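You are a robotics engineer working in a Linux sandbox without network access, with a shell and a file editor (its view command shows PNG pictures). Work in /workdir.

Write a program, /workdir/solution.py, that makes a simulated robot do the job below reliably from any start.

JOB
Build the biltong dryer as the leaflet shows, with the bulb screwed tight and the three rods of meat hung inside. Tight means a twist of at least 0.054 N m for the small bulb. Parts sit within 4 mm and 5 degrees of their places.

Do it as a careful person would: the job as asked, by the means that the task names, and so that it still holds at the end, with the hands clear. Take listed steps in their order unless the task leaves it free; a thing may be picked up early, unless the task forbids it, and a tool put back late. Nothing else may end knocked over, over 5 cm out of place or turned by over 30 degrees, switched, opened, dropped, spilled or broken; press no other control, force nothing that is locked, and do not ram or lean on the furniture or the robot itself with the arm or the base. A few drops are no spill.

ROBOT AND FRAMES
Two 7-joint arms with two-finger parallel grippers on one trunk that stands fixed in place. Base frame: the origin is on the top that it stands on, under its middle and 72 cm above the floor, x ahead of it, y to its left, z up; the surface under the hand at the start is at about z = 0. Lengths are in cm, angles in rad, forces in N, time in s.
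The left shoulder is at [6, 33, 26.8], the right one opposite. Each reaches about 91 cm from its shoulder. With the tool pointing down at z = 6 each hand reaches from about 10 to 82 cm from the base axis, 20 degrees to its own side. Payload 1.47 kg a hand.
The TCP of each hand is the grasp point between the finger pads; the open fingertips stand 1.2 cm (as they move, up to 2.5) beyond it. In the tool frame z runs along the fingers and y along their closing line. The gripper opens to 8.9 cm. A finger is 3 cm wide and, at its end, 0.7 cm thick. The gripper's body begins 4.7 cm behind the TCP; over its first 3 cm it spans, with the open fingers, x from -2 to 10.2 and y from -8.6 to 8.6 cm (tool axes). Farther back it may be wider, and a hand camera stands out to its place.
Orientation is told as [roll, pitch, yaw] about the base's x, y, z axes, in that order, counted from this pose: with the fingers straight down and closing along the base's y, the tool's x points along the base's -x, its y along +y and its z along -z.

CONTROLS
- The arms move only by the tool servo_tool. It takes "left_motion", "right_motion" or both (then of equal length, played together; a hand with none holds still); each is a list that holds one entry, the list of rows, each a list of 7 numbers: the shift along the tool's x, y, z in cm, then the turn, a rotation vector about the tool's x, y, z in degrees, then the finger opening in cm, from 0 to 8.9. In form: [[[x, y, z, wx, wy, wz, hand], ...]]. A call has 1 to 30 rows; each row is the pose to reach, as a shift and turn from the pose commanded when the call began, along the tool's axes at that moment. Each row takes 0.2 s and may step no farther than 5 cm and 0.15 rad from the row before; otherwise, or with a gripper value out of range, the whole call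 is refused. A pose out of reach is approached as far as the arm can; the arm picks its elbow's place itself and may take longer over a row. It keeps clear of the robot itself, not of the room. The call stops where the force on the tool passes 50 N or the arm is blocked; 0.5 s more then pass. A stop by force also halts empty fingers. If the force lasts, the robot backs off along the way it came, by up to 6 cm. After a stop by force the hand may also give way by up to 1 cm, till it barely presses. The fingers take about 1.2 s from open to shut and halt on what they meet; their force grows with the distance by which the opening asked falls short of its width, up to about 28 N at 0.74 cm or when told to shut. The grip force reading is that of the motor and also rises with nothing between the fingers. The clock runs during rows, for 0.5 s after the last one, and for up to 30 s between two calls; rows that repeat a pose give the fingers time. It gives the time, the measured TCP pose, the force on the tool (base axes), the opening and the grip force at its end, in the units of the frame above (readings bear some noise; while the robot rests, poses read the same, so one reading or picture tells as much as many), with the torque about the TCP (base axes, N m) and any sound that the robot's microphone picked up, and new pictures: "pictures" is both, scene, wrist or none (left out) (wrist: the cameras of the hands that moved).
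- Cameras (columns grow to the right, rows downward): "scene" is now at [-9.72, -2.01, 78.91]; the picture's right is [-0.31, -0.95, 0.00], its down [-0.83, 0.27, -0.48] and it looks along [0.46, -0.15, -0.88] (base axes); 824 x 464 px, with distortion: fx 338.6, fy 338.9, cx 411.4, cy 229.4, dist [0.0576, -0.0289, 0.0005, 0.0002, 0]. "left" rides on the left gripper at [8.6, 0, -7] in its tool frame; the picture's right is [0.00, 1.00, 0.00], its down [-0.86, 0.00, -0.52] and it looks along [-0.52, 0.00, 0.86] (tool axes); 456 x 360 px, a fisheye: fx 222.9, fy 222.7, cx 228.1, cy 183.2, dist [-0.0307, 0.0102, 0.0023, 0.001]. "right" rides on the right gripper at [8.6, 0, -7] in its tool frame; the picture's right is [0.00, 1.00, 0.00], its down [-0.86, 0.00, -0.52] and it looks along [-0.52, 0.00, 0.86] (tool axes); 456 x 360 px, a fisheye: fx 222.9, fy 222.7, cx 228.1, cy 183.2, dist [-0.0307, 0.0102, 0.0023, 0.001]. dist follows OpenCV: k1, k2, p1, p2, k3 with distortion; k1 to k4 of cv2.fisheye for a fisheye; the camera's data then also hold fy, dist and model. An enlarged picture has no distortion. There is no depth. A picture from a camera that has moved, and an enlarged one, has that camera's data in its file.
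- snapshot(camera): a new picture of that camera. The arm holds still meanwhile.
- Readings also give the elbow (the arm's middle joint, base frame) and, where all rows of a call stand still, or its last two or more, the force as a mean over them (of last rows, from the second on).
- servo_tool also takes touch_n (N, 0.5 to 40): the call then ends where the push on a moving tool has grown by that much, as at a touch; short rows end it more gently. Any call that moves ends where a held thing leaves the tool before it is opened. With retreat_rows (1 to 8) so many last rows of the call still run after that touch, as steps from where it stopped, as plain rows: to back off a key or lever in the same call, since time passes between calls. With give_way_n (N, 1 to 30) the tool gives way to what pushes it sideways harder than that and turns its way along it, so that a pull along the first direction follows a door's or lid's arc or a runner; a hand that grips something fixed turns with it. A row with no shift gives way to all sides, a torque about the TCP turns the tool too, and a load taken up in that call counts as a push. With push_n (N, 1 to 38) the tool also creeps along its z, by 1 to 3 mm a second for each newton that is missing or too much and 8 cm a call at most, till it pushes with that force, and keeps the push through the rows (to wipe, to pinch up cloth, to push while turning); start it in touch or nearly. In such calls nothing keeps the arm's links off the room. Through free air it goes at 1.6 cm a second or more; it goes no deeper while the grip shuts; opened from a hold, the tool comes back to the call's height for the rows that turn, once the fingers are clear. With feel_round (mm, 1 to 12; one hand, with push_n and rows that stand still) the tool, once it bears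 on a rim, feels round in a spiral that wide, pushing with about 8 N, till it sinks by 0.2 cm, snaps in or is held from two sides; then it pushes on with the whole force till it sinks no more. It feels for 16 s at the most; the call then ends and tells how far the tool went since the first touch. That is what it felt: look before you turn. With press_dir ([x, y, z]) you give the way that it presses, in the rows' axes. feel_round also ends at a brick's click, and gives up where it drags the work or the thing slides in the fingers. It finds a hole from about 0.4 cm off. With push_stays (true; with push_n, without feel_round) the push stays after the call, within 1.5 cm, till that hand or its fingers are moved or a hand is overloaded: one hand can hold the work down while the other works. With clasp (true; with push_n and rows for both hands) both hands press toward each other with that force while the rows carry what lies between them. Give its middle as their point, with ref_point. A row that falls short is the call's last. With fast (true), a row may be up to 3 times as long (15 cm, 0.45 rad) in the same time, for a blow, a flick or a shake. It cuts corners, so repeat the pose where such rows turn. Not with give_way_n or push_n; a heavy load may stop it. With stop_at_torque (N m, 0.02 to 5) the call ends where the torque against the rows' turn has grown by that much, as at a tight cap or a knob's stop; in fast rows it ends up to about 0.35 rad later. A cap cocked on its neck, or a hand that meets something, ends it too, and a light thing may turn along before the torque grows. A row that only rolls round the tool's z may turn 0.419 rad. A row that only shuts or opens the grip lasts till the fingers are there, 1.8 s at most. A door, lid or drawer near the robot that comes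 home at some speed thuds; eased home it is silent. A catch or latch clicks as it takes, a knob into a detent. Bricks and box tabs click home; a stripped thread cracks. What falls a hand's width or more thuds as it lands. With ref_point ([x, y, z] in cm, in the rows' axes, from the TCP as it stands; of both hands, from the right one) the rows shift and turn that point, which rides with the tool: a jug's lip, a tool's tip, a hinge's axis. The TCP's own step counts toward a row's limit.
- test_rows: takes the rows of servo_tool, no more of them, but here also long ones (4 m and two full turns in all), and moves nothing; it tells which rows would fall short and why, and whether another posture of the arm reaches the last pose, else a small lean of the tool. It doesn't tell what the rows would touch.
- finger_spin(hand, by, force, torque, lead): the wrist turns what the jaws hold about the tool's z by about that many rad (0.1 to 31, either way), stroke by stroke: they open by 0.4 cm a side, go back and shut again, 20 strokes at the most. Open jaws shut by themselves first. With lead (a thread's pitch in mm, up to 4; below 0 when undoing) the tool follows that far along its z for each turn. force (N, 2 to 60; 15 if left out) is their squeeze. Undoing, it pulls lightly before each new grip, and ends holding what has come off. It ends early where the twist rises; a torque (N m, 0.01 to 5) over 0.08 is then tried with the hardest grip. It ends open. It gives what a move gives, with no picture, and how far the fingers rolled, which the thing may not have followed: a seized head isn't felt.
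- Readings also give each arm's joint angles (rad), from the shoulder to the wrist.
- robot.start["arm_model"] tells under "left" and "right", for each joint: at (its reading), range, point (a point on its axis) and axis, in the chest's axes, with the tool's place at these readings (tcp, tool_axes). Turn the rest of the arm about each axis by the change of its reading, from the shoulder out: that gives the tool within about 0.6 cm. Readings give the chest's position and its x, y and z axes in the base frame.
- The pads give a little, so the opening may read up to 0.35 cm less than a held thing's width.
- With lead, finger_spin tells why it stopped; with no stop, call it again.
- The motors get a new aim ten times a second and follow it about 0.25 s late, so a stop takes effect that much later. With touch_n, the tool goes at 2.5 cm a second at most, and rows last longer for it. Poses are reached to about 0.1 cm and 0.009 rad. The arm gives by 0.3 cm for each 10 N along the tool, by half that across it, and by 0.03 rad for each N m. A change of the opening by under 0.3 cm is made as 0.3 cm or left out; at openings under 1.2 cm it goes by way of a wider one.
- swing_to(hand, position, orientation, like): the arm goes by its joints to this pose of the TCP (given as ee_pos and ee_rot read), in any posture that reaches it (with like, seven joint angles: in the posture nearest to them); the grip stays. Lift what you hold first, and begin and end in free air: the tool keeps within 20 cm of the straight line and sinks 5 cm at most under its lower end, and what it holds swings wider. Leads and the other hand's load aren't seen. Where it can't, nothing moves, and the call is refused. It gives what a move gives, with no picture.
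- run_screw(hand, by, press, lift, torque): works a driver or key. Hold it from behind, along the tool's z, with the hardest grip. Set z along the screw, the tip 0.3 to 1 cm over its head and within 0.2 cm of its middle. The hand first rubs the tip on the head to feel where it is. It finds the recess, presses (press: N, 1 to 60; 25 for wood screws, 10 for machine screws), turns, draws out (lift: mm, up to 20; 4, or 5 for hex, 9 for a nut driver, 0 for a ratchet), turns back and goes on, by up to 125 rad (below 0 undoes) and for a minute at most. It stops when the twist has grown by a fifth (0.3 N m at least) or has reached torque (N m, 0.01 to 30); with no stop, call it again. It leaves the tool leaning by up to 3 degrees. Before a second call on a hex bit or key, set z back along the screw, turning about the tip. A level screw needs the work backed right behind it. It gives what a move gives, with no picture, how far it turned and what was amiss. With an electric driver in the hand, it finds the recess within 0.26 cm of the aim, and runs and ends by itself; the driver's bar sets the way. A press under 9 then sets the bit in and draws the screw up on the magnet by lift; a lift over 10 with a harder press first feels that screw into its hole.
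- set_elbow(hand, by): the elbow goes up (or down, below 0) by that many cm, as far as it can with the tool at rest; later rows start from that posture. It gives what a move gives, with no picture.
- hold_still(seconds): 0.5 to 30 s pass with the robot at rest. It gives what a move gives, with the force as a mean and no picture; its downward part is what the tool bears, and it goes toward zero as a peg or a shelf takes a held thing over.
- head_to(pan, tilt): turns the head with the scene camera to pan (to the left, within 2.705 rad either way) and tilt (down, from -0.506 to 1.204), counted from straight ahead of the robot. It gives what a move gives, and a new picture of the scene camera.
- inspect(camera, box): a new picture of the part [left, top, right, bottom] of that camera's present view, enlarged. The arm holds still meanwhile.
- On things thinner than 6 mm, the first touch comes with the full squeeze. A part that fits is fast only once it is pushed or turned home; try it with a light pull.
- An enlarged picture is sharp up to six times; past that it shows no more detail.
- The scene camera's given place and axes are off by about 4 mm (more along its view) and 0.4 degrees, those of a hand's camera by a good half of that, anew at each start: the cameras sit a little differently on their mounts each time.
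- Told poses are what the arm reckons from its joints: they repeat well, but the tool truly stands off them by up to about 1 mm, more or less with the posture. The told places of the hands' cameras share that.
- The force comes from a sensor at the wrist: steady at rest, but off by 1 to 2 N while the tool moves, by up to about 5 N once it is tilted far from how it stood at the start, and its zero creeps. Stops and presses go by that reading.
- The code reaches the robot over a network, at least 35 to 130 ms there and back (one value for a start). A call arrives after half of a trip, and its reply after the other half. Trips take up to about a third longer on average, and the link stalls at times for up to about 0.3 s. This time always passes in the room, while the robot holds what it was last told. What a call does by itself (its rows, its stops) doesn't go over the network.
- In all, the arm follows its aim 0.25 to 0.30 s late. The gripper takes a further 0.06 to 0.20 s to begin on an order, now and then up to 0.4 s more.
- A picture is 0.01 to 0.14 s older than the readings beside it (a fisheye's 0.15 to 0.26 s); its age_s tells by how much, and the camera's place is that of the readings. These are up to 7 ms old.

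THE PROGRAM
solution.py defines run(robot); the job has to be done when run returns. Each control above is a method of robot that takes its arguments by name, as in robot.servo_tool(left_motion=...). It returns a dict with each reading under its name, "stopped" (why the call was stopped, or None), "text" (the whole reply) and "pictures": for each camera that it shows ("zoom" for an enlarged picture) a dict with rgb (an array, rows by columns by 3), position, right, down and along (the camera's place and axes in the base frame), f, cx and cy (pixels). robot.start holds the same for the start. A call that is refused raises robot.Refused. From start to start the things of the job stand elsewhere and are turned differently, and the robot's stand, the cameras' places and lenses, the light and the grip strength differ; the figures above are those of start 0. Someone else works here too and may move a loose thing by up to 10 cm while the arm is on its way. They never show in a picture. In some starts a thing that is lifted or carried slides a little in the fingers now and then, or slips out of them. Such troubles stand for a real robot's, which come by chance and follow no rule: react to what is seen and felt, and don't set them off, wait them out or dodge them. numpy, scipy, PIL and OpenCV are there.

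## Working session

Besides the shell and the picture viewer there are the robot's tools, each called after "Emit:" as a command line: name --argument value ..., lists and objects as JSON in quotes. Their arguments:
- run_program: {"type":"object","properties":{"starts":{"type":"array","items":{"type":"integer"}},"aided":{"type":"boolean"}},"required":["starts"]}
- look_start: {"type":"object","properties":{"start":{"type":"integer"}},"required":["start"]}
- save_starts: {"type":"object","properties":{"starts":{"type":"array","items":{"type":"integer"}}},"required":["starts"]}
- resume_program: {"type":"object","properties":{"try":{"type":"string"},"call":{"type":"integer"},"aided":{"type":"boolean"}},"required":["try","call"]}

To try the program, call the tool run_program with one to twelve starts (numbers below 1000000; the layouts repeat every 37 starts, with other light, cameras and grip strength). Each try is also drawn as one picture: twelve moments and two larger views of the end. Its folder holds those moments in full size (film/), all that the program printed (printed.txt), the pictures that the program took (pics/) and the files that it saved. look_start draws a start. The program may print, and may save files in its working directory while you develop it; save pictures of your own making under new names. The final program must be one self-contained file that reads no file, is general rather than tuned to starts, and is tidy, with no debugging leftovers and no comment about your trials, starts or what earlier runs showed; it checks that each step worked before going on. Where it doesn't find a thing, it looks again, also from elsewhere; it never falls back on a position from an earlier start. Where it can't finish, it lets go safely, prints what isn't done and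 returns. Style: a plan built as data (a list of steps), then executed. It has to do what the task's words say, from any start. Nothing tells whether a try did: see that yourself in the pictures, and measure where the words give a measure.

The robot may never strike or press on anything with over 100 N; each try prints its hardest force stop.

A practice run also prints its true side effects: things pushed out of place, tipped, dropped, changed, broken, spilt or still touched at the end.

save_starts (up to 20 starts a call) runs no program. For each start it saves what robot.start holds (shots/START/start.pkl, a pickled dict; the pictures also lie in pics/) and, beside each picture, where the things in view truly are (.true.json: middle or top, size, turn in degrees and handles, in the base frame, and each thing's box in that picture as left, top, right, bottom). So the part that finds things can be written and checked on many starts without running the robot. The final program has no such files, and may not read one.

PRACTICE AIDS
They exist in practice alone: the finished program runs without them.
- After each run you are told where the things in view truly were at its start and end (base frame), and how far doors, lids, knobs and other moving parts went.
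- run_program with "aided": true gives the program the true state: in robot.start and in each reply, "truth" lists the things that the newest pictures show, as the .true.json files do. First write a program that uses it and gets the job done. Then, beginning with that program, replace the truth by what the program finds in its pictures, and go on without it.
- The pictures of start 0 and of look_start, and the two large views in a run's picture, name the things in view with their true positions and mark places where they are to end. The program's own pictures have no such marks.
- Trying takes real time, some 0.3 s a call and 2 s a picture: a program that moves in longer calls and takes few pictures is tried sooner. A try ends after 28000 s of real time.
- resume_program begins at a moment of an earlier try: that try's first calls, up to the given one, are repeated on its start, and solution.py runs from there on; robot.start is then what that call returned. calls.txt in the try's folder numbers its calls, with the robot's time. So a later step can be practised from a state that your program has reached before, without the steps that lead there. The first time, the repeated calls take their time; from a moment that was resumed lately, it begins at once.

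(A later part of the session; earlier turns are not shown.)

Emit:
run_program --starts '[26,27,28,29,31,32,33,16,19,24,35,13]'

```text
start 26: the program ran to its end; ended at 828 s after 411 calls; force stops 0; side effects: none; picture: runs/024_start26/film.png
truly, at the start (base frame, cm): dryer base middle [26.0, -8.5, 2.2], turned -90.0 degrees; bulb guard middle [28.3, 17.0, 4.0], turned -90.0 degrees; drip dish middle [22.4, 42.9, 1.9], turned -139.0 degrees; end board middle [43.1, 28.0, 8.1], turned 180.0 degrees; window pane middle [34.5, 28.0, 7.4], turned -90.0 degrees; drip dish middle [22.3, 30.0, 2.0], turned -90.0 degrees; end board middle [47.7, 28.0, 8.1], turned 180.0 degrees; window pane middle [38.7, 28.0, 7.4], turned -90.0 degrees; rod of biltong middle [38.5, -45.0, 8.6], turned -90.0 degrees; rod of biltong middle [42.7, -45.0, 8.6], turned -90.0 degrees; rod of biltong middle [46.9, -45.0, 8.6], turned -90.0 degrees; dryer lid middle [28.0, -54.0, 2.3], turned -86.0 degrees; round fan middle [3.7, 21.8, 1.5], turned 158.0 degrees; small bulb middle [29.1, 24.0, 3.3], turned -90.0 degrees; biltong dryer leaflet middle [48.2, -8.6, 13.3], turned -90.0 degrees; panel rack middle [33.5, 28.0, 1.6], turned -90.0 degrees
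truly, at the end (base frame, cm): dryer base middle [26.8, -8.1, 2.2], turned -93.0 degrees; bulb guard middle [27.0, -8.1, 5.7], turned -123.0 degrees; drip dish middle [26.6, -14.9, 2.3], turned 87.0 degrees; end board middle [26.3, -19.6, 8.4], turned 87.0 degrees; drip dish middle [27.4, -1.3, 2.3], turned -93.0 degrees; end board middle [27.6, 3.4, 8.4], turned -93.0 degrees; window pane middle [21.4, -7.8, 9.1], turned -93.0 degrees; rod of biltong middle [23.7, -7.9, 10.2], turned 87.0 degrees; dryer lid middle [27.0, -8.1, 16.6], turned 87.0 degrees; round fan middle [27.1, -8.1, 18.3], turned -160.0 degrees; rod stand middle [33.4, -45.0, 7.1], turned -90.0 degrees; panel rack middle [33.5, 28.0, 1.6], turned -90.0 degrees

start 27: the program ran to its end; ended at 639 s after 288 calls; force stops 0; side effects: none; picture: runs/024_start27/film.png
truly, at the start (base frame, cm): dryer base middle [31.0, -3.5, 2.2], turned -90.0 degrees; bulb guard middle [34.7, 42.0, 4.0], turned 0.0 degrees; drip dish middle [22.3, 48.5, 1.9], turned 66.0 degrees; end board middle [48.0, 34.3, 8.1], turned -178.0 degrees; window pane middle [39.4, 34.1, 7.4], turned -88.0 degrees; drip dish middle [24.5, 38.3, 2.0], turned 79.0 degrees; end board middle [52.5, 34.5, 8.1], turned -178.0 degrees; window pane middle [43.6, 34.2, 7.4], turned -88.0 degrees; rod of biltong middle [46.0, -41.6, 8.6], turned -91.0 degrees; rod of biltong middle [50.2, -41.7, 8.6], turned -91.0 degrees; rod of biltong middle [54.4, -41.8, 8.6], turned -91.0 degrees; dryer lid middle [28.4, -46.7, 2.3], turned 125.0 degrees; round fan middle [23.7, 28.8, 2.2], turned -47.0 degrees; small bulb middle [34.1, 29.9, 3.3], turned -88.0 degrees; biltong dryer leaflet middle [54.8, -3.0,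 13.3], turned -89.0 degrees; panel rack middle [38.4, 34.1, 1.6], turned -88.0 degrees
truly, at the end (base frame, cm): dryer base middle [31.0, -3.4, 2.2], turned -90.0 degrees; bulb guard middle [31.1, -3.5, 5.7], turned -75.0 degrees; drip dish middle [31.1, 3.4, 2.3], turned 90.0 degrees; end board middle [47.9, 34.4, 8.1], turned -178.0 degrees; window pane middle [39.3, 34.1, 7.4], turned -88.0 degrees; drip dish middle [24.5, 38.3, 2.0], turned 79.0 degrees; end board middle [52.5, 34.5, 8.1], turned -178.0 degrees; window pane middle [43.5, 34.2, 7.4], turned -88.0 degrees; rod of biltong middle [46.0, -41.6, 8.6], turned -91.0 degrees; rod of biltong middle [50.2, -41.7, 8.6], turned -91.0 degrees; rod of biltong middle [54.4, -41.8, 8.6], turned -91.0 degrees; dryer lid middle [28.4, -46.7, 2.3], turned 125.0 degrees; round fan middle [23.7, 28.8, 2.2], turned -47.0 degrees; rod stand middle [41.0, -41.5, 7.1], turned -91.0 degrees; panel rack middle [38.3, 34.1, 1.6], turned -88.0 degrees
set the right dish in its pocket: the dish was not where it had been
set the right dish in its pocket: the dish was not where it had been
set the right dish in its pocket: the dish was not where it had been
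set the right dish in its pocket: the dish was not where it had been
set the right dish in its pocket: the dish was not where it had been
set the right dish in its pocket: the dish was not where it had been
GIVE UP 3 too many attempts have failed

start 28: the program ran to its end; ended at 892 s after 457 calls; force stops 0; side effects: none; picture: runs/024_start28/film.png
truly, at the start (base frame, cm): dryer base middle [31.0, -13.5, 2.2], turned -90.0 degrees; bulb guard middle [35.7, 6.8, 3.7], turned 14.0 degrees; drip dish middle [30.5, 35.6, 2.0], turned 45.0 degrees; end board middle [48.1, 23.0, 8.1], turned 180.0 degrees; window pane middle [39.5, 23.0, 7.4], turned -90.0 degrees; drip dish middle [29.1, 25.6, 2.0], turned -82.0 degrees; end board middle [52.7, 23.0, 8.1], turned 180.0 degrees; window pane middle [43.7, 23.0, 7.4], turned -90.0 degrees; rod of biltong middle [49.9, -54.1, 8.6], turned -92.0 degrees; rod of biltong middle [54.1, -54.2, 8.6], turned -92.0 degrees; rod of biltong middle [58.3, -54.4, 8.6], turned -92.0 degrees; dryer lid middle [29.8, -56.5, 2.3], turned 15.0 degrees; round fan middle [17.2, 21.8, 1.5], turned -100.0 degrees; small bulb middle [34.1, 19.0, 3.3], turned -90.0 degrees; biltong dryer leaflet middle [54.9, -14.3, 13.3], turned -95.0 degrees; panel rack middle [38.5, 23.0, 1.6], turned -90.0 degrees
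truly, at the end (base frame, cm): dryer base middle [31.0, -13.5, 2.2], turned -90.0 degrees; bulb guard middle [31.1, -13.5, 5.7], turned -1.0 degrees; drip dish middle [31.1, -20.4, 2.3], turned -90.0 degrees; end board middle [31.1, -25.0, 8.4], turned 90.0 degrees; drip dish middle [31.1, -6.8, 2.3], turned -90.0 degrees; end board middle [31.1, -2.0, 8.4], turned -90.0 degrees; window pane middle [25.6, -13.6, 9.1], turned -90.0 degrees; rod of biltong middle [27.9, -13.7, 10.2], turned 90.0 degrees; dryer lid middle [31.2, -13.5, 16.6], turned 90.0 degrees; round fan middle [31.1, -13.6, 18.3], turned -112.0 degrees; panel rack middle [38.5, 23.0, 1.6], turned -90.0 degrees; rod stand middle [44.8, -53.8, 7.1], turned -92.0 degrees

start 29: the program ran to its end; ended at 792 s after 406 calls; force stops 0; side effects: none; picture: runs/024_start29/film.png
truly, at the start (base frame, cm): dryer base middle [31.0, -13.5, 2.2], turned -90.0 degrees; bulb guard middle [35.5, 6.5, 3.3], turned 118.0 degrees; drip dish middle [20.3, 34.8, 1.8], turned -146.0 degrees; end board middle [48.1, 23.0, 8.1], turned 180.0 degrees; window pane middle [39.5, 23.0, 7.4], turned -90.0 degrees; drip dish middle [11.6, 20.7, 1.3], turned 130.0 degrees; end board middle [52.7, 23.0, 8.1], turned 180.0 degrees; window pane middle [43.7, 23.0, 7.4], turned -90.0 degrees; rod of biltong middle [44.6, -51.3, 8.6], turned -92.0 degrees; rod of biltong middle [48.8, -51.4, 8.6], turned -92.0 degrees; rod of biltong middle [53.0, -51.6, 8.6], turned -92.0 degrees; dryer lid middle [27.5, -57.4, 2.2], turned 93.0 degrees; round fan middle [28.0, 17.3, 2.2], turned 86.0 degrees; small bulb middle [34.1, 19.0, 3.3], turned -90.0 degrees; biltong dryer leaflet middle [53.1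, -13.7, 13.3], turned -89.0 degrees; panel rack middle [38.5, 23.0, 1.6], turned -90.0 degrees
truly, at the end (base frame, cm): dryer base middle [31.0, -13.5, 2.2], turned -90.0 degrees; bulb guard middle [31.2, -13.5, 5.7], turned 103.0 degrees; drip dish middle [31.1, -20.2, 2.3], turned 91.0 degrees; end board middle [31.2, -25.0, 8.4], turned 90.0 degrees; drip dish middle [31.1, -6.7, 2.3], turned 90.0 degrees; end board middle [31.1, -2.0, 8.4], turned -90.0 degrees; window pane middle [25.6, -13.5, 9.1], turned -90.0 degrees; rod of biltong middle [28.0, -13.5, 10.2], turned 90.0 degrees; dryer lid middle [31.3, -13.5, 16.6], turned 90.0 degrees; round fan middle [31.3, -13.5, 18.3], turned 86.0 degrees; rod stand middle [39.5, -51.0, 7.1], turned -92.0 degrees; panel rack middle [38.5, 23.0, 1.6], turned -90.0 degrees

start 31: the program ran to its end; ended at 850 s after 433 calls; force stops 0; side effects: none; picture: runs/024_start31/film.png
truly, at the start (base frame, cm): dryer base middle [31.0, -13.5, 2.2], turned -90.0 degrees; bulb guard middle [65.2, 15.6, 3.3], turned -138.0 degrees; drip dish middle [22.3, 38.7, 1.8], turned -52.0 degrees; end board middle [48.1, 23.0, 8.1], turned 180.0 degrees; window pane middle [39.5, 23.0, 7.4], turned -90.0 degrees; drip dish middle [25.7, 27.6, 2.0], turned -76.0 degrees; end board middle [52.7, 23.0, 8.1], turned 180.0 degrees; window pane middle [43.7, 23.0, 7.4], turned -90.0 degrees; rod of biltong middle [43.3, -51.2, 8.6], turned -91.0 degrees; rod of biltong middle [47.5, -51.3, 8.6], turned -91.0 degrees; rod of biltong middle [51.7, -51.4, 8.6], turned -91.0 degrees; dryer lid middle [27.7, -56.2, 2.3], turned 118.0 degrees; round fan middle [12.6, 16.9, 1.5], turned -180.0 degrees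; small bulb middle [34.1, 19.0, 3.3], turned -90.0 degrees; biltong dryer leaflet middle [53.5, -13.5, 13.3], turned -90.0 degrees; panel rack middle [38.5, 23.0, 1.6], turned -90.0 degrees
truly, at the end (base frame, cm): dryer base middle [31.1, -13.5, 2.2], turned -90.0 degrees; bulb guard middle [31.2, -13.5, 5.7], turned 177.0 degrees; drip dish middle [31.2, -20.4, 2.3], turned -90.0 degrees; end board middle [31.2, -25.0, 8.4], turned 90.0 degrees; drip dish middle [31.3, -6.8, 2.3], turned -90.0 degrees; end board middle [31.1, -2.0, 8.4], turned -90.0 degrees; window pane middle [25.7, -13.5, 9.1], turned -90.0 degrees; rod of biltong middle [28.0, -13.5, 10.2], turned 90.0 degrees; dryer lid middle [31.2, -13.6, 16.6], turned -89.0 degrees; round fan middle [31.2, -13.6, 18.3], turned -165.0 degrees; rod stand middle [38.3, -51.1, 7.1], turned -91.0 degrees; panel rack middle [38.4, 23.0, 1.6], turned -90.0 degrees

start 32: the program ran to its end; ended at 865 s after 431 calls; force stops 0; side effects: none; picture: runs/024_start32/film.png
truly, at the start (base frame, cm): dryer base middle [31.0, -13.5, 2.2], turned -90.0 degrees; bulb guard middle [27.7, 16.5, 4.0], turned -48.0 degrees; drip dish middle [21.8, 36.9, 1.9], turned 29.0 degrees; end board middle [49.1, 24.1, 8.1], turned -179.0 degrees; window pane middle [40.5, 24.0, 7.4], turned -89.0 degrees; drip dish middle [28.3, 25.9, 2.0], turned -89.0 degrees; end board middle [53.7, 24.2, 8.1], turned -179.0 degrees; window pane middle [44.7, 24.1, 7.4], turned -89.0 degrees; rod of biltong middle [43.5, -50.0, 8.6], turned -90.0 degrees; rod of biltong middle [47.7, -50.0, 8.6], turned -90.0 degrees; rod of biltong middle [51.9, -50.0, 8.6], turned -90.0 degrees; dryer lid middle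 [23.7, -57.3, 2.2], turned 65.0 degrees; round fan middle [9.5, 16.8, 1.5], turned 154.0 degrees; small bulb middle [35.1, 20.0, 3.3], turned -89.0 degrees; biltong dryer leaflet middle [53.5, -13.5, 13.3], turned -90.0 degrees; panel rack middle [39.5, 24.0, 1.6], turned -89.0 degrees
truly, at the end (base frame, cm): dryer base middle [31.0, -13.4, 2.2], turned -90.0 degrees; bulb guard middle [31.2, -13.4, 5.7], turned -80.0 degrees; drip dish middle [31.1, -20.2, 2.3], turned -90.0 degrees; end board middle [31.2, -24.9, 8.4], turned 90.0 degrees; drip dish middle [31.2, -6.6, 2.3], turned -90.0 degrees; end board middle [31.2, -2.0, 8.4], turned -90.0 degrees; window pane middle [25.7, -13.5, 9.1], turned -90.0 degrees; rod of biltong middle [28.0, -13.5, 10.2], turned 90.0 degrees; dryer lid middle [31.3, -13.4, 16.6], turned 90.0 degrees; round fan middle [31.3, -13.5, 18.3], turned -176.0 degrees; rod stand middle [38.4, -50.0, 7.1], turned -90.0 degrees; panel rack middle [39.4, 24.0, 1.6], turned -89.0 degrees
set the guard over the bulb: the guard was not where it had been

start 33: the program ran to its end; ended at 826 s after 406 calls; force stops 0; side effects: none; picture: runs/024_start33/film.png
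truly, at the start (base frame, cm): dryer base middle [26.0, -8.5, 2.2], turned -90.0 degrees; bulb guard middle [57.1, 18.8, 3.3], turned 29.0 degrees; drip dish middle [14.7, 44.4, 1.3], turned -62.0 degrees; end board middle [43.1, 28.0, 8.1], turned 180.0 degrees; window pane middle [34.5, 28.0, 7.4], turned -90.0 degrees; drip dish middle [19.9, 31.3, 2.0], turned 134.0 degrees; end board middle [47.7, 28.0, 8.1], turned 180.0 degrees; window pane middle [38.7, 28.0, 7.4], turned -90.0 degrees; rod of biltong middle [46.1, -46.9, 8.6], turned -81.0 degrees; rod of biltong middle [50.3, -46.3, 8.6], turned -81.0 degrees; rod of biltong middle [54.4, -45.6, 8.6], turned -81.0 degrees; dryer lid middle [27.6, -51.0, 2.3], turned -178.0 degrees; round fan middle [16.5, 20.4, 2.1], turned -44.0 degrees; small bulb middle [29.1, 24.0, 3.3], turned -90.0 degrees; biltong dryer leaflet middle [48.5, -8.5, 13.3], turned -90.0 degrees; panel rack middle [33.5, 28.0, 1.6], turned -90.0 degrees
truly, at the end (base frame, cm): dryer base middle [26.0, -8.5, 2.2], turned -90.0 degrees; bulb guard middle [26.2, -8.5, 5.7], turned -16.0 degrees; drip dish middle [26.3, -15.4, 2.3], turned 90.0 degrees; end board middle [26.2, -20.0, 8.4], turned 90.0 degrees; drip dish middle [26.2, -1.7, 2.3], turned -90.0 degrees; end board middle [26.1, 3.0, 8.4], turned -90.0 degrees; window pane middle [20.7, -8.6, 9.1], turned -90.0 degrees; rod of biltong middle [23.0, -8.5, 10.2], turned 90.0 degrees; dryer lid middle [26.3, -8.5, 16.6], turned -90.0 degrees; round fan middle [26.3, -8.6, 18.3], turned -43.0 degrees; panel rack middle [33.5, 28.0, 1.6], turned -90.0 degrees; rod stand middle [41.1, -47.7, 7.1], turned -81.0 degrees

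start 16: the program ran to its end; ended at 812 s after 417 calls; force stops 0; side effects: none; picture: runs/024_start16/film.png
truly, at the start (base frame, cm): dryer base middle [31.0, -8.5, 2.2], turned -90.0 degrees; bulb guard middle [33.3, 37.1, 4.0], turned -91.0 degrees; drip dish middle [30.4, 46.1, 1.3], turned 108.0 degrees; end board middle [48.1, 28.0, 8.1], turned 180.0 degrees; window pane middle [39.5, 28.0, 7.4], turned -90.0 degrees; drip dish middle [26.6, 24.8, 2.0], turned -96.0 degrees; end board middle [52.7, 28.0, 8.1], turned 180.0 degrees; window pane middle [43.7, 28.0, 7.4], turned -90.0 degrees; rod of biltong middle [42.5, -46.2, 8.6], turned -90.0 degrees; rod of biltong middle [46.7, -46.1, 8.6], turned -90.0 degrees; rod of biltong middle [50.9, -46.1, 8.6], turned -90.0 degrees; dryer lid middle [29.1, -51.8, 2.3], turned -109.0 degrees; round fan middle [6.1, 18.9, 1.5], turned -134.0 degrees; small bulb middle [34.1, 24.0, 3.3], turned -90.0 degrees; panel rack middle [38.5, 28.0, 1.6], turned -90.0 degrees; biltong dryer leaflet middle [55.4, -9.4, 13.3], turned -91.0 degrees
truly, at the end (base frame, cm): dryer base middle [31.1, -8.5, 2.2], turned -90.0 degrees; bulb guard middle [31.2, -8.4, 5.7], turned -166.0 degrees; drip dish middle [31.3, -15.3, 2.3], turned -89.0 degrees; end board middle [31.2, -19.9, 8.4], turned 90.0 degrees; drip dish middle [31.2, -1.6, 2.3], turned -90.0 degrees; end board middle [31.2, 3.1, 8.4], turned -90.0 degrees; window pane middle [25.6, -8.4, 9.1], turned -90.0 degrees; rod of biltong middle [28.0, -8.4, 10.2], turned 90.0 degrees; dryer lid middle [31.2, -8.5, 16.6], turned -90.0 degrees; round fan middle [31.2, -8.5, 18.3], turned -104.0 degrees; rod stand middle [37.4, -46.1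, 7.1], turned -90.0 degrees; panel rack middle [38.4, 28.0, 1.6], turned -90.0 degrees

start 19: the program ran to its end; ended at 933 s after 460 calls; force stops 0; side effects: none; picture: runs/024_start19/film.png
truly, at the start (base frame, cm): dryer base middle [31.0, -13.5, 2.2], turned -90.0 degrees; bulb guard middle [33.3, 13.1, 4.0], turned -91.0 degrees; drip dish middle [30.3, 39.8, 1.8], turned -134.0 degrees; end board middle [48.3, 23.9, 8.1], turned 179.0 degrees; window pane middle [39.7, 24.0, 7.4], turned -91.0 degrees; drip dish middle [10.6, 20.2, 1.3], turned 8.0 degrees; end board middle [52.9, 23.8, 8.1], turned 179.0 degrees; window pane middle [43.9, 24.0, 7.4], turned -91.0 degrees; rod of biltong middle [43.5, -50.0, 8.6], turned -90.0 degrees; rod of biltong middle [47.7, -50.0, 8.6], turned -90.0 degrees; rod of biltong middle [51.9, -50.0, 8.6], turned -90.0 degrees; dryer lid middle [28.3, -57.3, 2.3], turned -112.0 degrees; round fan middle [6.7, 10.5, 1.5], turned -169.0 degrees; small bulb middle [34.3, 20.1, 3.3], turned -91.0 degrees; biltong dryer leaflet middle [54.1, -13.3, 13.3], turned -91.0 degrees; rod stand middle [38.5, -50.0, 7.1], turned -90.0 degrees
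truly, at the end (base frame, cm): dryer base middle [31.0, -13.5, 2.2], turned -90.0 degrees; bulb guard middle [31.1, -13.6, 5.7], turned -108.0 degrees; drip dish middle [31.1, -6.7, 2.3], turned -90.0 degrees; end board middle [31.1, -25.1, 8.4], turned 90.0 degrees; drip dish middle [31.2, -20.4, 2.3], turned -90.0 degrees; end board middle [31.1, -2.0, 8.4], turned -90.0 degrees; window pane middle [25.5, -13.5, 9.1], turned -90.0 degrees; rod of biltong middle [27.9, -13.5, 10.2], turned 90.0 degrees; dryer lid middle [31.2, -13.6, 16.6], turned -90.0 degrees; round fan middle [31.2, -13.6, 18.3], turned -153.0 degrees; rod stand middle [38.5, -50.0, 7.1], turned -90.0 degrees; panel rack middle [38.7, 24.1, 1.6], turned -91.0 degrees
SLIP guard (33.35 13.15 10.56 y-0.3 t0.2) 240.2
set the guard over the bulb: the guard slipped from the fingers
SLIP dish (21.90 -1.44 12.09 y-135.8 t10.4) 353.6
set the right dish in its pocket: the dish slipped from the fingers

start 24: the program ran to its end; ended at 847 s after 420 calls; force stops 0; side effects: none; picture: runs/024_start24/film.png
truly, at the start (base frame, cm): dryer base middle [31.1, -3.5, 2.2], turned -90.0 degrees; bulb guard middle [38.4, 49.4, 3.3], turned -17.0 degrees; drip dish middle [19.9, 44.5, 1.8], turned 63.0 degrees; end board middle [48.1, 33.0, 8.1], turned 180.0 degrees; window pane middle [39.5, 33.0, 7.4], turned -90.0 degrees; drip dish middle [24.3, 33.9, 2.0], turned -78.0 degrees; end board middle [52.7, 33.0, 8.1], turned 180.0 degrees; window pane middle [43.7, 33.0, 7.4], turned -90.0 degrees; rod of biltong middle [43.5, -40.0, 8.6], turned -90.0 degrees; rod of biltong middle [47.7, -40.0, 8.6], turned -90.0 degrees; rod of biltong middle [51.9, -40.0, 8.6],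 turned -90.0 degrees; dryer lid middle [25.2, -48.1, 2.2], turned -96.0 degrees; round fan middle [25.5, 26.0, 2.2], turned -90.0 degrees; small bulb middle [34.1, 29.0, 3.3], turned -90.0 degrees; biltong dryer leaflet middle [54.6, -3.7, 13.3], turned -90.0 degrees; panel rack middle [38.5, 33.0, 1.6], turned -90.0 degrees
truly, at the end (base frame, cm): dryer base middle [32.1, -3.1, 2.2], turned -101.0 degrees; bulb guard middle [32.3, -3.1, 5.7], turned -98.0 degrees; drip dish middle [30.9, -9.8, 2.3], turned -101.0 degrees; end board middle [30.0, -14.4, 8.4], turned 79.0 degrees; drip dish middle [33.6, 3.5, 2.3], turned -102.0 degrees; end board middle [34.4, 8.2, 8.4], turned -101.0 degrees; window pane middle [26.8, -2.1, 9.1], turned -101.0 degrees; rod of biltong middle [29.2, -2.4, 10.2], turned 79.0 degrees; dryer lid middle [32.3, -3.1, 16.6], turned 79.0 degrees; round fan middle [32.3, -3.1, 18.3], turned -102.0 degrees; rod stand middle [38.4, -40.0, 7.1], turned -90.0 degrees; panel rack middle [38.5, 33.0, 1.6], turned -90.0 degrees
SLIP lid (25.34 -48.10 14.03 y-5.9 t3.0) 739.0
put on the lid: the lid slipped from the fingers

start 35: the program ran to its end; ended at 868 s after 418 calls; force stops 0; side effects: none; picture: runs/024_start35/film.png
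truly, at the start (base frame, cm): dryer base middle [26.0, -18.5, 2.2], turned -90.0 degrees; bulb guard middle [60.2, 15.0, 3.3], turned 66.0 degrees; drip dish middle [7.0, 18.1, 1.3], turned -10.0 degrees; end board middle [43.1, 18.0, 8.1], turned 180.0 degrees; window pane middle [34.5, 18.0, 7.4], turned -90.0 degrees; drip dish middle [23.5, 33.1, 1.8], turned 91.0 degrees; end board middle [47.7, 18.0, 8.1], turned 180.0 degrees; window pane middle [38.7, 18.0, 7.4], turned -90.0 degrees; rod of biltong middle [36.3, -57.5, 8.6], turned -83.0 degrees; rod of biltong middle [40.5, -57.0, 8.6], turned -83.0 degrees; rod of biltong middle [44.6, -56.5, 8.6], turned -83.0 degrees; dryer lid middle [23.2, -59.1, 2.3], turned -83.0 degrees; round fan middle [17.3, 9.1, 2.2], turned 5.0 degrees; small bulb middle [29.1, 14.0, 3.3], turned -90.0 degrees; panel rack middle [33.5, 18.0, 1.6], turned -90.0 degrees; biltong dryer leaflet middle [50.2, -19.0, 13.3], turned -87.0 degrees
truly, at the end (base frame, cm): dryer base middle [26.1, -18.5, 2.2], turned -90.0 degrees; bulb guard middle [26.2, -18.5, 5.7], turned 20.0 degrees; drip dish middle [26.2, -11.7, 2.3], turned 90.0 degrees; end board middle [26.1, -30.0, 8.4], turned 90.0 degrees; drip dish middle [26.2, -25.4, 2.3], turned -90.0 degrees; end board middle [26.1, -7.0, 8.4], turned -90.0 degrees; window pane middle [20.6, -18.6, 9.1], turned -90.0 degrees; rod of biltong middle [23.0, -18.5, 10.2], turned 90.0 degrees; dryer lid middle [26.2, -18.5, 16.6], turned 90.0 degrees; round fan middle [26.2, -18.4, 18.3], turned -11.0 degrees; rod stand middle [31.3, -58.1, 7.1], turned -83.0 degrees; panel rack middle [33.5, 18.0, 1.6], turned -90.0 degrees

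start 13: the program ran to its end; ended at 823 s after 427 calls; force stops 0; side effects: none; picture: runs/024_start13/film.png
truly, at the start (base frame, cm): dryer base middle [31.1, -13.5, 2.2], turned -90.0 degrees; bulb guard middle [32.9, 5.8, 3.3], turned 10.0 degrees; drip dish middle [21.2, 36.9, 1.9], turned -154.0 degrees; end board middle [47.9, 24.5, 8.1], turned 180.0 degrees; window pane middle [39.3, 24.6, 7.4], turned -90.0 degrees; drip dish middle [27.1, 26.7, 2.0], turned -90.0 degrees; end board middle [52.5, 24.5, 8.1], turned 180.0 degrees; window pane middle [43.5, 24.6, 7.4], turned -90.0 degrees; rod of biltong middle [44.1, -51.1, 8.6], turned -91.0 degrees; rod of biltong middle [48.3, -51.2, 8.6], turned -91.0 degrees; rod of biltong middle [52.5, -51.3, 8.6], turned -91.0 degrees; dryer lid middle [28.4, -60.2, 2.2], turned 92.0 degrees; round fan middle [34.1, 39.4, 2.0], turned 94.0 degrees; small bulb middle [33.8, 20.7, 3.3], turned -90.0 degrees; biltong dryer leaflet middle [55.9, -12.3, 13.3], turned -88.0 degrees; panel rack middle [38.3, 24.6, 1.6], turned -90.0 degrees
truly, at the end (base frame, cm): dryer base middle [31.1, -13.4, 2.2], turned -90.0 degrees; bulb guard middle [31.2, -13.5, 5.7], turned -5.0 degrees; drip dish middle [31.2, -20.3, 2.3], turned 90.0 degrees; end board middle [31.3, -24.9, 8.4], turned 90.0 degrees; drip dish middle [31.4, -6.8, 2.3], turned 90.0 degrees; end board middle [31.3, -1.9, 8.4], turned -90.0 degrees; window pane middle [25.8, -13.5, 9.1], turned -90.0 degrees; rod of biltong middle [27.8, -13.4, 10.2], turned 90.0 degrees; dryer lid middle [31.3, -13.5, 16.6], turned -90.0 degrees; round fan middle [31.4, -13.5, 18.3], turned 35.0 degrees; rod stand middle [39.0, -50.9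, 7.1], turned -91.0 degrees; panel rack middle [38.3, 24.6, 1.6], turned -90.0 degrees
SLIP dish (25.24 25.74 4.68 y-0.5 t0.3) 273.3
set the left dish in its pocket: the dish slipped from the fingers
```

```bash
cd /workdir; sed -n '1,400p' runs/024_start27/log.txt | cut -c1-190 | awk '/== step 3/{p=1} p' | head -80
```

```text
== step 3 set the right dish in its pocket calls 129 cpu 105
   no reach: ["row 11, 12 (row 11: the arm would meet the robot's body; short by 6.0 cm and 0.0 rad; another posture of the arm reaches the last pose)"]
   no reach: ["row 11 (row 11: the arm would meet the robot's body; short by 4.4 cm and 0.0 rad; another posture of the arm reaches the last pose)"]
   no reach: ["row 11 (row 11: the arm would meet the robot's body; short by 4.4 cm and 0.0 rad; another posture of the arm reaches the last pose)"]
   no reach: ["row 11, 12 (row 11: the arm would meet the robot's body; short by 6.0 cm and 0.0 rad; another posture of the arm reaches the last pose)"]
   no reach: ["row 10, 11 (row 10: the arm would meet the robot's body; short by 6.0 cm and 0.0 rad; another posture of the arm reaches the last pose)"]
   no reach: ["row 11, 12 (row 11: the arm would meet the robot's body; short by 6.0 cm and 0.0 rad; another posture of the arm reaches the last pose)"]
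   no reach: ["row 11 (row 11: the arm would meet the robot's body; short by 4.4 cm and 0.0 rad; another posture of the arm reaches the last pose)"]
   no reach: ["row 11 (row 11: the arm would meet the robot's body; short by 4.4 cm and 0.0 rad; another posture of the arm reaches the last pose)"]
   no reach: ["row 11, 12 (row 11: the arm would meet the robot's body; short by 6.0 cm and 0.0 rad; another posture of the arm reaches the last pose)"]
   no reach: ["row 10, 11 (row 10: the arm would meet the robot's body; short by 6.0 cm and 0.0 rad; another posture of the arm reaches the last pose)"]
   option refused left True (25.08 41.29 4.00 y168.4 t1.6)
  take left (28.84 37.77 3.86 y78.4 t1.6) put (35.57 -10.23 4.46 y89.8 t0.1)
   examine dish 0.83 0.83 0.84 (24.47 38.72 0.51 y-11.6 t1.6) -> (24.53 38.30 0.77 y-11.5 t0.0) 50
   examine dish 0.73 (24.53 38.30 0.77 y-11.5 t0.0) -> (24.53 38.32 0.74 y-11.4 t0.5) 52
   near 0.65
   failed 325.5 [28.82, 37.38, 6.48] F [-0.3, 0.1, 0.6] T [-0.01, -0.03, 0.01] w 2.6  ["row 6 (row 6: the arm would meet the robot's body; short by 0.5 cm and 0.0 rad)"] [-2.136, 1.901, 1.75
set the right dish in its pocket: the dish was not where it had been
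   cand dish 0.53 0.52 (24.48 38.51 0.60 y168.9 t1.9)
   cand dish 0.51 0.53 (24.52 38.35 0.75 y168.7 t3.1)
   cand dish 0.44 0.53 (24.54 38.34 0.77 y168.5 t3.1)
   cand dish 0.44 0.37 (24.79 38.68 1.05 y-13.0 t25.6)
   cand dish 0.44 0.54 (24.65 38.39 0.92 y167.5 t2.3)
   cand dish 0.42 0.55 (24.65 38.39 0.93 y167.4 t2.1)
   cand dish 0.30 0.43 (24.98 38.38 2.08 y173.6 t22.6)
   cand dish 0.28 0.42 (25.17 38.65 2.13 y174.9 t23.7)
   cand dish 0.27 0.39 (24.28 38.53 1.96 y-15.6 t15.1)
   cand dish 0.18 0.42 (24.76 38.53 1.55 y169.1 t4.0)
   cand dish 0.18 0.40 (25.77 35.95 2.96 y78.0 t28.3)
   cand dish 0.15 0.39 (25.54 36.09 2.73 y70.0 t27.0)
  take left (28.89 37.73 3.95 y78.9 t1.9) put (35.57 -10.23 4.46 y89.8 t0.1)
   examine dish 0.85 0.85 0.74 (24.48 38.51 0.60 y-11.1 t1.9) -> (24.50 38.30 0.77 y-11.5 t0.0) 59
   examine dish 0.75 (24.50 38.30 0.77 y-11.5 t0.0) -> (24.48 38.31 0.74 y-11.1 t0.6) 61
   near 0.66
   failed 387.0 [28.82, 37.44, 5.9] F [0.0, 0.2, 1.0] T [-0.03, 0.02, 0.01] w 2.56  ["row 7 (row 7: the arm would meet the robot's body; short by 0.4 cm and 0.0 rad)"] [-2.171, 1.737, 1.744,
set the right dish in its pocket: the dish was not where it had been
   cand dish 0.54 0.50 (24.49 38.62 0.58 y169.0 t0.9)
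   cand dish 0.51 0.50 (24.44 38.40 0.58 y168.7 t3.1)
   cand dish 0.44 0.51 (24.61 38.40 0.84 y167.6 t2.4)
   cand dish 0.44 0.51 (24.61 38.41 0.83 y167.5 t2.4)
   cand dish 0.42 0.38 (24.76 38.68 0.88 y-13.6 t23.9)
   cand dish 0.41 0.52 (24.61 38.43 0.82 y167.5 t2.3)
   cand dish 0.40 0.45 (24.58 38.21 1.08 y168.6 t9.1)
   cand dish 0.28 0.44 (24.89 38.47 1.71 y171.7 t15.4)
   cand dish 0.27 0.41 (25.10 38.65 2.13 y175.0 t22.0)
   cand dish 0.26 0.39 (24.16 38.55 2.32 y-16.9 t19.1)
   cand dish 0.18 0.33 (25.72 35.92 2.92 y77.9 t28.0)
   cand dish 0.18 0.45 (24.88 38.45 1.37 y170.8 t8.1)
   no reach: ["row 16 (row 16: the arm would meet the robot's body; short by 1.6 cm and 0.0 rad; another posture of the arm reaches the last pose)"]
  take left (28.84 37.74 3.98 y79.0 t0.9) put (35.57 -10.23 4.46 y89.8 t0.1)
   examine dish 0.85 0.85 0.85 (24.49 38.62 0.58 y-11.0 t0.9) -> (24.50 38.28 0.77 y-11.5 t0.1) 68
   examine dish 0.86 (24.50 38.28 0.77 y-11.5 t0.1) -> (24.50 38.27 0.79 y-11.5 t0.4) 70
   near 0.90
   failed 442.0 [28.78, 37.35, 6.48] F [-0.2, 0.3, 0.2] T [-0.04, 0.0, 0.01] w 2.6  ["row 6 (row 6: the arm would meet the robot's body; short by 0.7 cm and 0.0 rad)"] [-2.19, 1.689, 1.775, 
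set the right dish in its pocket: the dish was not where it had been
   cand dish 0.52 0.49 (24.51 38.57 0.62 y168.3 t0.4)
   cand dish 0.50 0.46 (24.49 38.34 0.71 y168.7 t3.5)
   cand dish 0.45 0.51 (24.63 38.37 0.88 y167.5 t2.5)
   cand dish 0.44 0.51 (24.62 38.36 0.89 y167.7 t2.4)
   cand dish 0.44 0.37 (24.85 38.77 1.15 y-11.6 t25.2)
   cand dish 0.43 0.50 (24.61 38.37 0.88 y-11.8 t2.2)
   cand dish 0.29 0.44 (24.87 38.48 1.73 y171.8 t15.3)
   cand dish 0.29 0.42 (25.16 38.65 2.12 y174.7 t23.1)
   cand dish 0.27 0.44 (24.35 38.59 1.75 y-15.2 t13.5)
   cand dish 0.18 0.39 (25.77 35.98 2.90 y78.1 t28.5)
   cand dish 0.17 0.46 (24.78 38.36 1.27 y-9.6 t7.3)
   cand dish 0.16 0.39 (25.75 36.05 2.13 y74.9 t19.2)
   no reach: ["row 16 (row 16: the arm would meet the robot's body; short by 1.6 cm and 0.0 rad; another posture of the arm reaches the last pose)"]
  take left (28.84 37.68 4.04 y78.3 t0.4) put (35.57 -10.23 4.46 y89.8 t0.1)
   examine dish 0.83 0.83 0.83 (24.51 38.57 0.62 y-11.7 t0.4) -> (24.49 38.29 0.73 y-11.5 t0.0) 77
   examine dish 0.85 (24.49 38.29 0.73 y-11.5 t0.0) -> (24.48 38.31 0.69 y-11.3 t0.1) 79
   near 0.91
   failed 504.1 [28.8, 37.38, 6.6] F [0.4, -0.2, 0.2] T [0.03, 0.08, 0.01] w 2.64  ["row 6 (row 6: the arm would meet the robot's body; short by 0.6 cm and 0.0 rad)"] [-2.183, 1.682, 1.782, 
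set the right dish in its pocket: the dish was not where it had been
   cand dish 0.55 0.49 (24.52 38.56 0.64 y168.5 t0.2)
   cand dish 0.52 0.49 (24.46 38.33 0.66 y168.8 t3.7)
   cand dish 0.45 0.51 (24.62 38.39 0.85 y167.4 t2.6)
   cand dish 0.44 0.51 (24.62 38.40 0.85 y167.3 t2.5)
   cand dish 0.43 0.39 (24.76 38.54 1.04 y-8.9 t22.3)
   cand dish 0.42 0.51 (24.69 38.31 0.91 y-10.8 t2.3)
```

```bash
cd /workdir && for s in 24 26; do echo "#### $s"; grep -E "^== step|   base |spin|stop|SLIP|lowered" runs/024_start$s/log.txt | cut -c1-150 | head -48; done
```

```text
#### 24
== step 0 screw in the bulb calls 42 cpu 64
   base 0.89 (31.23 -3.49 0.01 y-0.0 t0.1)
   stop 127.2 [31.43, -3.38, 8.74] F [0.9, -0.6, 0.3] T [0.14, 0.09, 0.0] w 2.55 the force on the tool changed by as much  
   lowered to 0.68 (0, 0)
   spin the twist at the wrist rose to the torque asked for 18.396 (32.05 -3.11 8.55 y-1.3 t0.7)
   spin the twist at the wrist rose to the torque asked for 0.017 (32.05 -3.10 8.54 y-4.7 t0.7)
   base 0.23 (31.27 -3.47 0.02 y-0.3 t0.0)
   base 0.93 (32.23 -3.10 0.01 y-11.3 t0.1)
== step 1 set the guard over the bulb calls 73 cpu 79
   base 0.90 (32.23 -3.03 0.02 y-11.3 t0.1)
   base 0.89 (32.22 -3.03 -0.00 y-11.3 t0.1)
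   lowered to -0.14 (0, 0)
   base 0.95 (32.29 -3.03 0.01 y-11.3 t0.1)
== step 2 set the left dish in its pocket calls 103 cpu 92
   base 0.82 (32.24 -3.07 -0.01 y-11.3 t0.1)
   stop 301.1 [37.78, 2.62, 4.81] F [0.0, 0.7, 0.8] T [0.04, -0.05, 0.0] w 0.29 the force on the tool changed by as much  
   lowered to 0.12 (0, 0)
   base 0.88 (32.27 -3.04 0.02 y-11.3 t0.0)
== step 3 set the right dish in its pocket calls 127 cpu 101
   base 0.77 (32.36 -3.06 -0.01 y-11.3 t0.1)
   stop 346.9 [30.47, -12.25, 4.85] F [0.2, -0.4, 0.2] T [0.03, 0.01, 0.0] w 0.29 the force on the tool changed by as much  
   lowered to 0.16 (0, 0)
   base 0.85 (32.29 -2.98 0.00 y-11.3 t0.1)
== step 4 stand the right end board in its slot calls 153 cpu 113
   base 0.83 (32.31 -3.08 0.00 y-11.3 t0.2)
   stop 382.5 [29.89, -14.38, 15.48] F [0.2, 0.0, 0.4] T [0.0, 0.07, 0.03] w 1.2 the force on the tool changed by as much  
   lowered to -0.06 (0, 0)
   base 0.77 (32.32 -2.96 -0.01 y-11.3 t0.1)
== step 5 stand the left end board in its slot calls 178 cpu 122
   base 0.78 (32.32 -3.09 0.00 y-11.4 t0.1)
   stop 414.2 [34.51, 8.16, 15.46] F [-0.4, 0.1, 0.9] T [0.02, 0.01, 0.0] w 1.2 the force on the tool changed by as much  
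   lowered to 0.07 (0, 0)
   base 0.81 (32.23 -3.06 0.02 y-11.3 t0.1)
== step 6 slide the far pane down its grooves calls 203 cpu 129
   base 0.78 (32.32 -3.08 0.04 y-11.3 t0.0)
   stop 457.8 [37.73, -4.17, 15.32] F [0.4, -0.3, 0.1] T [-0.11, 0.06, 0.01] w 0.75 the force on the tool changed by as much  
   lowered to -0.03 (0, 0)
   base 0.82 (32.33 -3.09 0.02 y-11.3 t0.1)
== step 7 slide the near pane down its grooves calls 229 cpu 143
   base 0.74 (32.37 -3.07 -0.02 y-11.3 t0.1)
   stop 506.4 [26.94, -1.96, 15.45] F [0.2, 0.5, 0.7] T [-0.09, 0.07, -0.01] w 0.75 the force on the tool changed by as much  
   lowered to 0.10 (0, 0)
   base 0.77 (32.32 -3.00 -0.08 y-11.3 t0.1)
== step 8 hang the far rod in its notches calls 255 cpu 161
   base 0.72 (32.24 -3.17 -0.09 y-11.2 t0.1)
   base 0.74 (32.22 -3.15 -0.09 y-11.3 t0.2)
   stop 573.3 [34.94, -3.74, 16.69] F [-0.4, -0.1, -1.4] T [0.09, -0.06, 0.04] w 0.81 the force on the tool changed by as much  
   lowered to 0.05 (0, 0)
#### 26
== step 0 screw in the bulb calls 42 cpu 70
   base 0.87 (26.22 -8.51 0.04 y-0.0 t0.0)
   stop 128.0 [26.2, -8.47, 9.03] F [2.1, -1.4, -2.8] T [0.03, -0.21, 0.01] w 2.54 the force on the tool changed by as much  
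   lowered to 0.64 (0, 0)
   spin the twist at the wrist rose to the torque asked for 18.326 (26.92 -8.05 8.64 y-4.1 t0.5)
   spin the twist at the wrist rose to the torque asked for 0.035 (26.93 -8.04 8.63 y-7.7 t0.4)
   base 0.95 (27.02 -8.09 0.03 y-3.3 t0.0)
== step 1 set the guard over the bulb calls 73 cpu 81
   base 0.87 (27.01 -8.07 0.05 y-3.2 t0.0)
   base 0.87 (27.00 -8.11 0.05 y-3.3 t0.0)
   stop 258.7 [26.87, -8.17, 8.64] F [-0.1, 0.0, 0.3] T [0.0, 0.0, 0.01] w 5.11 the force on the tool changed by as much  
   lowered to -0.20 (0, 0)
   base 0.96 (27.02 -8.08 0.04 y-3.3 t0.1)
== step 2 set the left dish in its pocket calls 102 cpu 97
   base 0.85 (27.05 -8.09 0.04 y-3.3 t0.1)
   stop 291.9 [31.85, -1.5, 4.93] F [0.0, 0.5, 0.7] T [0.02, -0.03, 0.01] w 0.27 the force on the tool changed by as much  
   lowered to 0.33 (0, 0)
   base 0.89 (27.03 -8.04 0.02 y-3.3 t0.0)
== step 3 set the right dish in its pocket calls 126 cpu 105
   base 0.75 (26.97 -8.04 -0.01 y-3.3 t0.0)
   stop 338.9 [26.39, -17.52, 5.01] F [-0.3, -0.2, 0.9] T [0.06, 0.02, 0.02] w 0.31 the force on the tool changed by as much  
   lowered to -0.08 (0, 0)
   base 0.85 (26.97 -8.05 0.00 y-3.2 t0.1)
== step 4 stand the right end board in its slot calls 152 cpu 119
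   base 0.76 (26.95 -7.99 -0.03 y-3.3 t0.0)
   stop 374.0 [26.3, -19.56, 15.43] F [-0.2, -0.1, 0.1] T [-0.01, -0.02, 0.01] w 1.21 the force on the tool changed by as much  
   lowered to -0.02 (0, 0)
   base 0.88 (27.00 -8.09 0.03 y-3.3 t0.1)
== step 5 stand the left end board in its slot calls 178 cpu 125
   base 0.79 (26.96 -7.99 -0.03 y-3.3 t0.1)
   stop 406.2 [27.73, 3.39, 15.46] F [-0.4, -0.1, 0.1] T [-0.01, -0.08, 0.0] w 1.21 the force on the tool changed by as much  
   lowered to 0.07 (0, 0)
   base 0.81 (26.98 -8.04 -0.05 y-3.3 t0.0)
== step 6 slide the far pane down its grooves calls 203 cpu 132
   base 0.78 (26.97 -8.04 -0.02 y-3.3 t0.0)
   stop 450.0 [32.49, -8.45, 15.39] F [0.0, 0.2, 0.2] T [0.01, 0.01, 0.02] w 0.74 the force on the tool changed by as much  
   lowered to -0.06 (0, 0)
   base 0.79 (26.93 -8.10 0.00 y-3.3 t0.1)
== step 7 slide the near pane down its grooves calls 229 cpu 146
   base 0.73 (26.99 -8.07 0.01 y-3.3 t0.1)
   stop 487.4 [21.51, -7.9, 28.68] F [0.0, 0.3, -1.0] T [-0.1, 0.01, 0.03] w 0.74 the force on the tool changed by as much  
   lowered to 13.33 (0, 0)
   base 0.72 (27.00 -8.07 -0.00 y-3.3 t0.1)
   stop 508.1 [21.48, -7.73, 15.44] F [0.1, 0.5, -0.5] T [-0.08, 0.03, -0.01] w 0.74 the force on the tool changed by as much  
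   lowered to 0.04 (0, 0)
   base 0.78 (27.00 -8.09 0.02 y-3.3 t0.2)
== step 8 hang the far rod in its notches calls 261 cpu 170
   base 0.74 (26.95 -8.06 -0.00 y-3.3 t0.1)
```

```bash
cd /workdir && for d in runs/024_start* runs/022_start*; do echo "$(basename $d) $(awk '/== step 0/{p=1} /== step 1/{p=0} p' $d/log.txt | grep -E 'take|spin' | sed -e 's/the twist at the wrist rose to the torque asked for//' | head -2 | tr '\n' ' ' | cut -c1-170)"; done; sed -n '55,72p' runs/024_start24/calls.txt | cut -c1-260
```

```text
024_start13   take left (33.87 20.72 5.57 y29.5 t9.6) put (31.21 -13.54 8.02 y0.0 t9.8)    spin None 18.326 (31.23 -13.45 8.55 y-32.3 t0.3) 
024_start16   take left (34.07 24.01 5.58 y30.0 t9.7) put (31.22 -8.52 8.01 y15.0 t9.7)    spin None 18.326 (31.27 -8.43 8.37 y-28.9 t0.1) 
024_start19   take left (34.30 20.13 5.69 y28.9 t9.8) put (31.24 -13.55 8.05 y-0.0 t9.8)    spin None 18.326 (31.11 -13.57 8.49 y-31.8 t0.5) 
024_start24   take left (34.11 29.01 5.75 y30.0 t9.7) put (31.28 -3.50 8.05 y15.0 t9.8)    spin  18.396 (32.05 -3.11 8.55 y-1.3 t0.7) 
024_start26   take left (29.14 24.08 5.68 y30.0 t9.7) put (26.21 -8.47 8.00 y-0.0 t9.8)    spin  18.326 (26.92 -8.05 8.64 y-4.1 t0.5) 
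024_start27   take left (34.14 29.97 5.68 y31.7 t9.7) put (31.22 -3.50 8.02 y14.9 t9.8)    spin None 18.5 (31.16 -3.46 8.45 y-36.4 t1.1) 
024_start28   take left (34.16 19.02 5.65 y29.9 t9.7) put (31.33 -13.55 8.05 y-0.1 t9.9)    spin None 18.326 (31.16 -13.54 8.28 y-32.1 t1.0) 
024_start29   take left (34.08 18.97 5.64 y29.9 t9.7) put (31.20 -13.56 8.00 y-0.1 t9.7)    spin None 18.326 (31.13 -13.44 8.42 y-32.7 t0.6) 
024_start31   take left (34.08 19.06 5.65 y29.8 t9.7) put (31.19 -13.55 8.02 y-0.1 t9.8)    spin None 18.326 (31.22 -13.51 8.40 y-31.4 t0.9) 
024_start32   take left (35.14 19.97 5.68 y30.6 t9.6) put (31.15 -13.53 8.01 y-0.1 t9.7)    spin None 18.326 (31.23 -13.49 8.49 y-32.0 t1.0) 
024_start33   take left (29.11 23.97 5.70 y29.9 t9.7) put (26.23 -8.57 7.99 y-0.1 t9.8)    spin None 18.326 (26.14 -8.55 8.56 y-34.4 t0.8) 
024_start35   take left (29.19 13.95 5.67 y30.0 t9.7) put (26.19 -18.58 8.02 y-0.1 t9.8)    spin None 18.5 (26.23 -18.57 8.53 y-48.7 t0.5) 
022_start15   take left (34.14 28.99 5.68 y30.0 t9.7) put (31.22 -3.53 7.99 y15.0 t9.7)    spin None 17.279 -0.46 
022_start16   take left (34.06 24.01 5.59 y-0.0 t9.6) put (31.26 -8.53 8.00 y14.9 t9.8)    spin None 17.279 -0.67 
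022_start17   take left (30.38 34.21 5.62 y-29.7 t9.8) put (26.23 1.48 7.98 y-120.1 t9.7)    spin  19.513 -0.60 
022_start19   take left (34.34 20.13 5.71 y29.0 t9.9) put (31.23 -13.50 8.02 y-0.0 t9.8)    spin None 16.232 -0.41 
022_start20   take left (34.13 29.05 5.75 y29.8 t9.7) put (31.26 -3.47 7.99 y14.9 t9.8)    spin None 17.279 -0.22 
022_start21   take left (35.25 19.75 5.66 y30.7 t9.7) put (31.29 -13.60 8.01 y-0.1 t9.8)    spin None 16.232 -0.44 
022_start22   take left (34.25 19.01 5.57 y30.0 t9.8) put (31.26 -13.55 7.96 y-0.0 t9.8)    spin None 16.232 -0.33 
022_start23   take left (34.16 29.05 5.70 y30.0 t9.7) put (31.32 -3.48 8.01 y15.1 t9.8)    spin None 16.406 -0.40 
022_start24   take left (33.84 29.35 5.56 y29.8 t9.8) put (31.27 -3.33 8.00 y15.0 t9.9)    spin None 17.279 -0.44 
022_start25   take left (34.20 29.07 5.68 y30.0 t9.7) put (31.28 -3.44 7.99 y15.0 t9.8)    spin None 17.279 -0.42 
022_start35   take left (29.19 13.94 5.67 y29.9 t9.7) put (26.21 -18.61 8.03 y-0.1 t9.8)    spin None 16.406 -0.51 
022_start36   take left (34.13 39.13 5.66 y-30.1 t9.7) put (31.18 6.57 7.98 y-120.0 t9.7)    spin  18.5 -0.67 
55 116.0 s inspect
56 116.7 s test_rows
57 121.5 s servo_tool
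58 121.5 s inspect
59 121.6 s inspect
60 121.6 s inspect
61 125.2 s servo_tool
62 127.2 s servo_tool
63 128.6 s servo_tool
64 129.3 s servo_tool
65 132.9 s servo_tool
66 206.1 s finger_spin
67 218.4 s finger_spin
68 219.4 s servo_tool
69 221.0 s servo_tool
70 222.0 s servo_tool
71 222.1 s inspect
72 222.1 s inspect
```

View /workdir/runs/024_start27/film.png

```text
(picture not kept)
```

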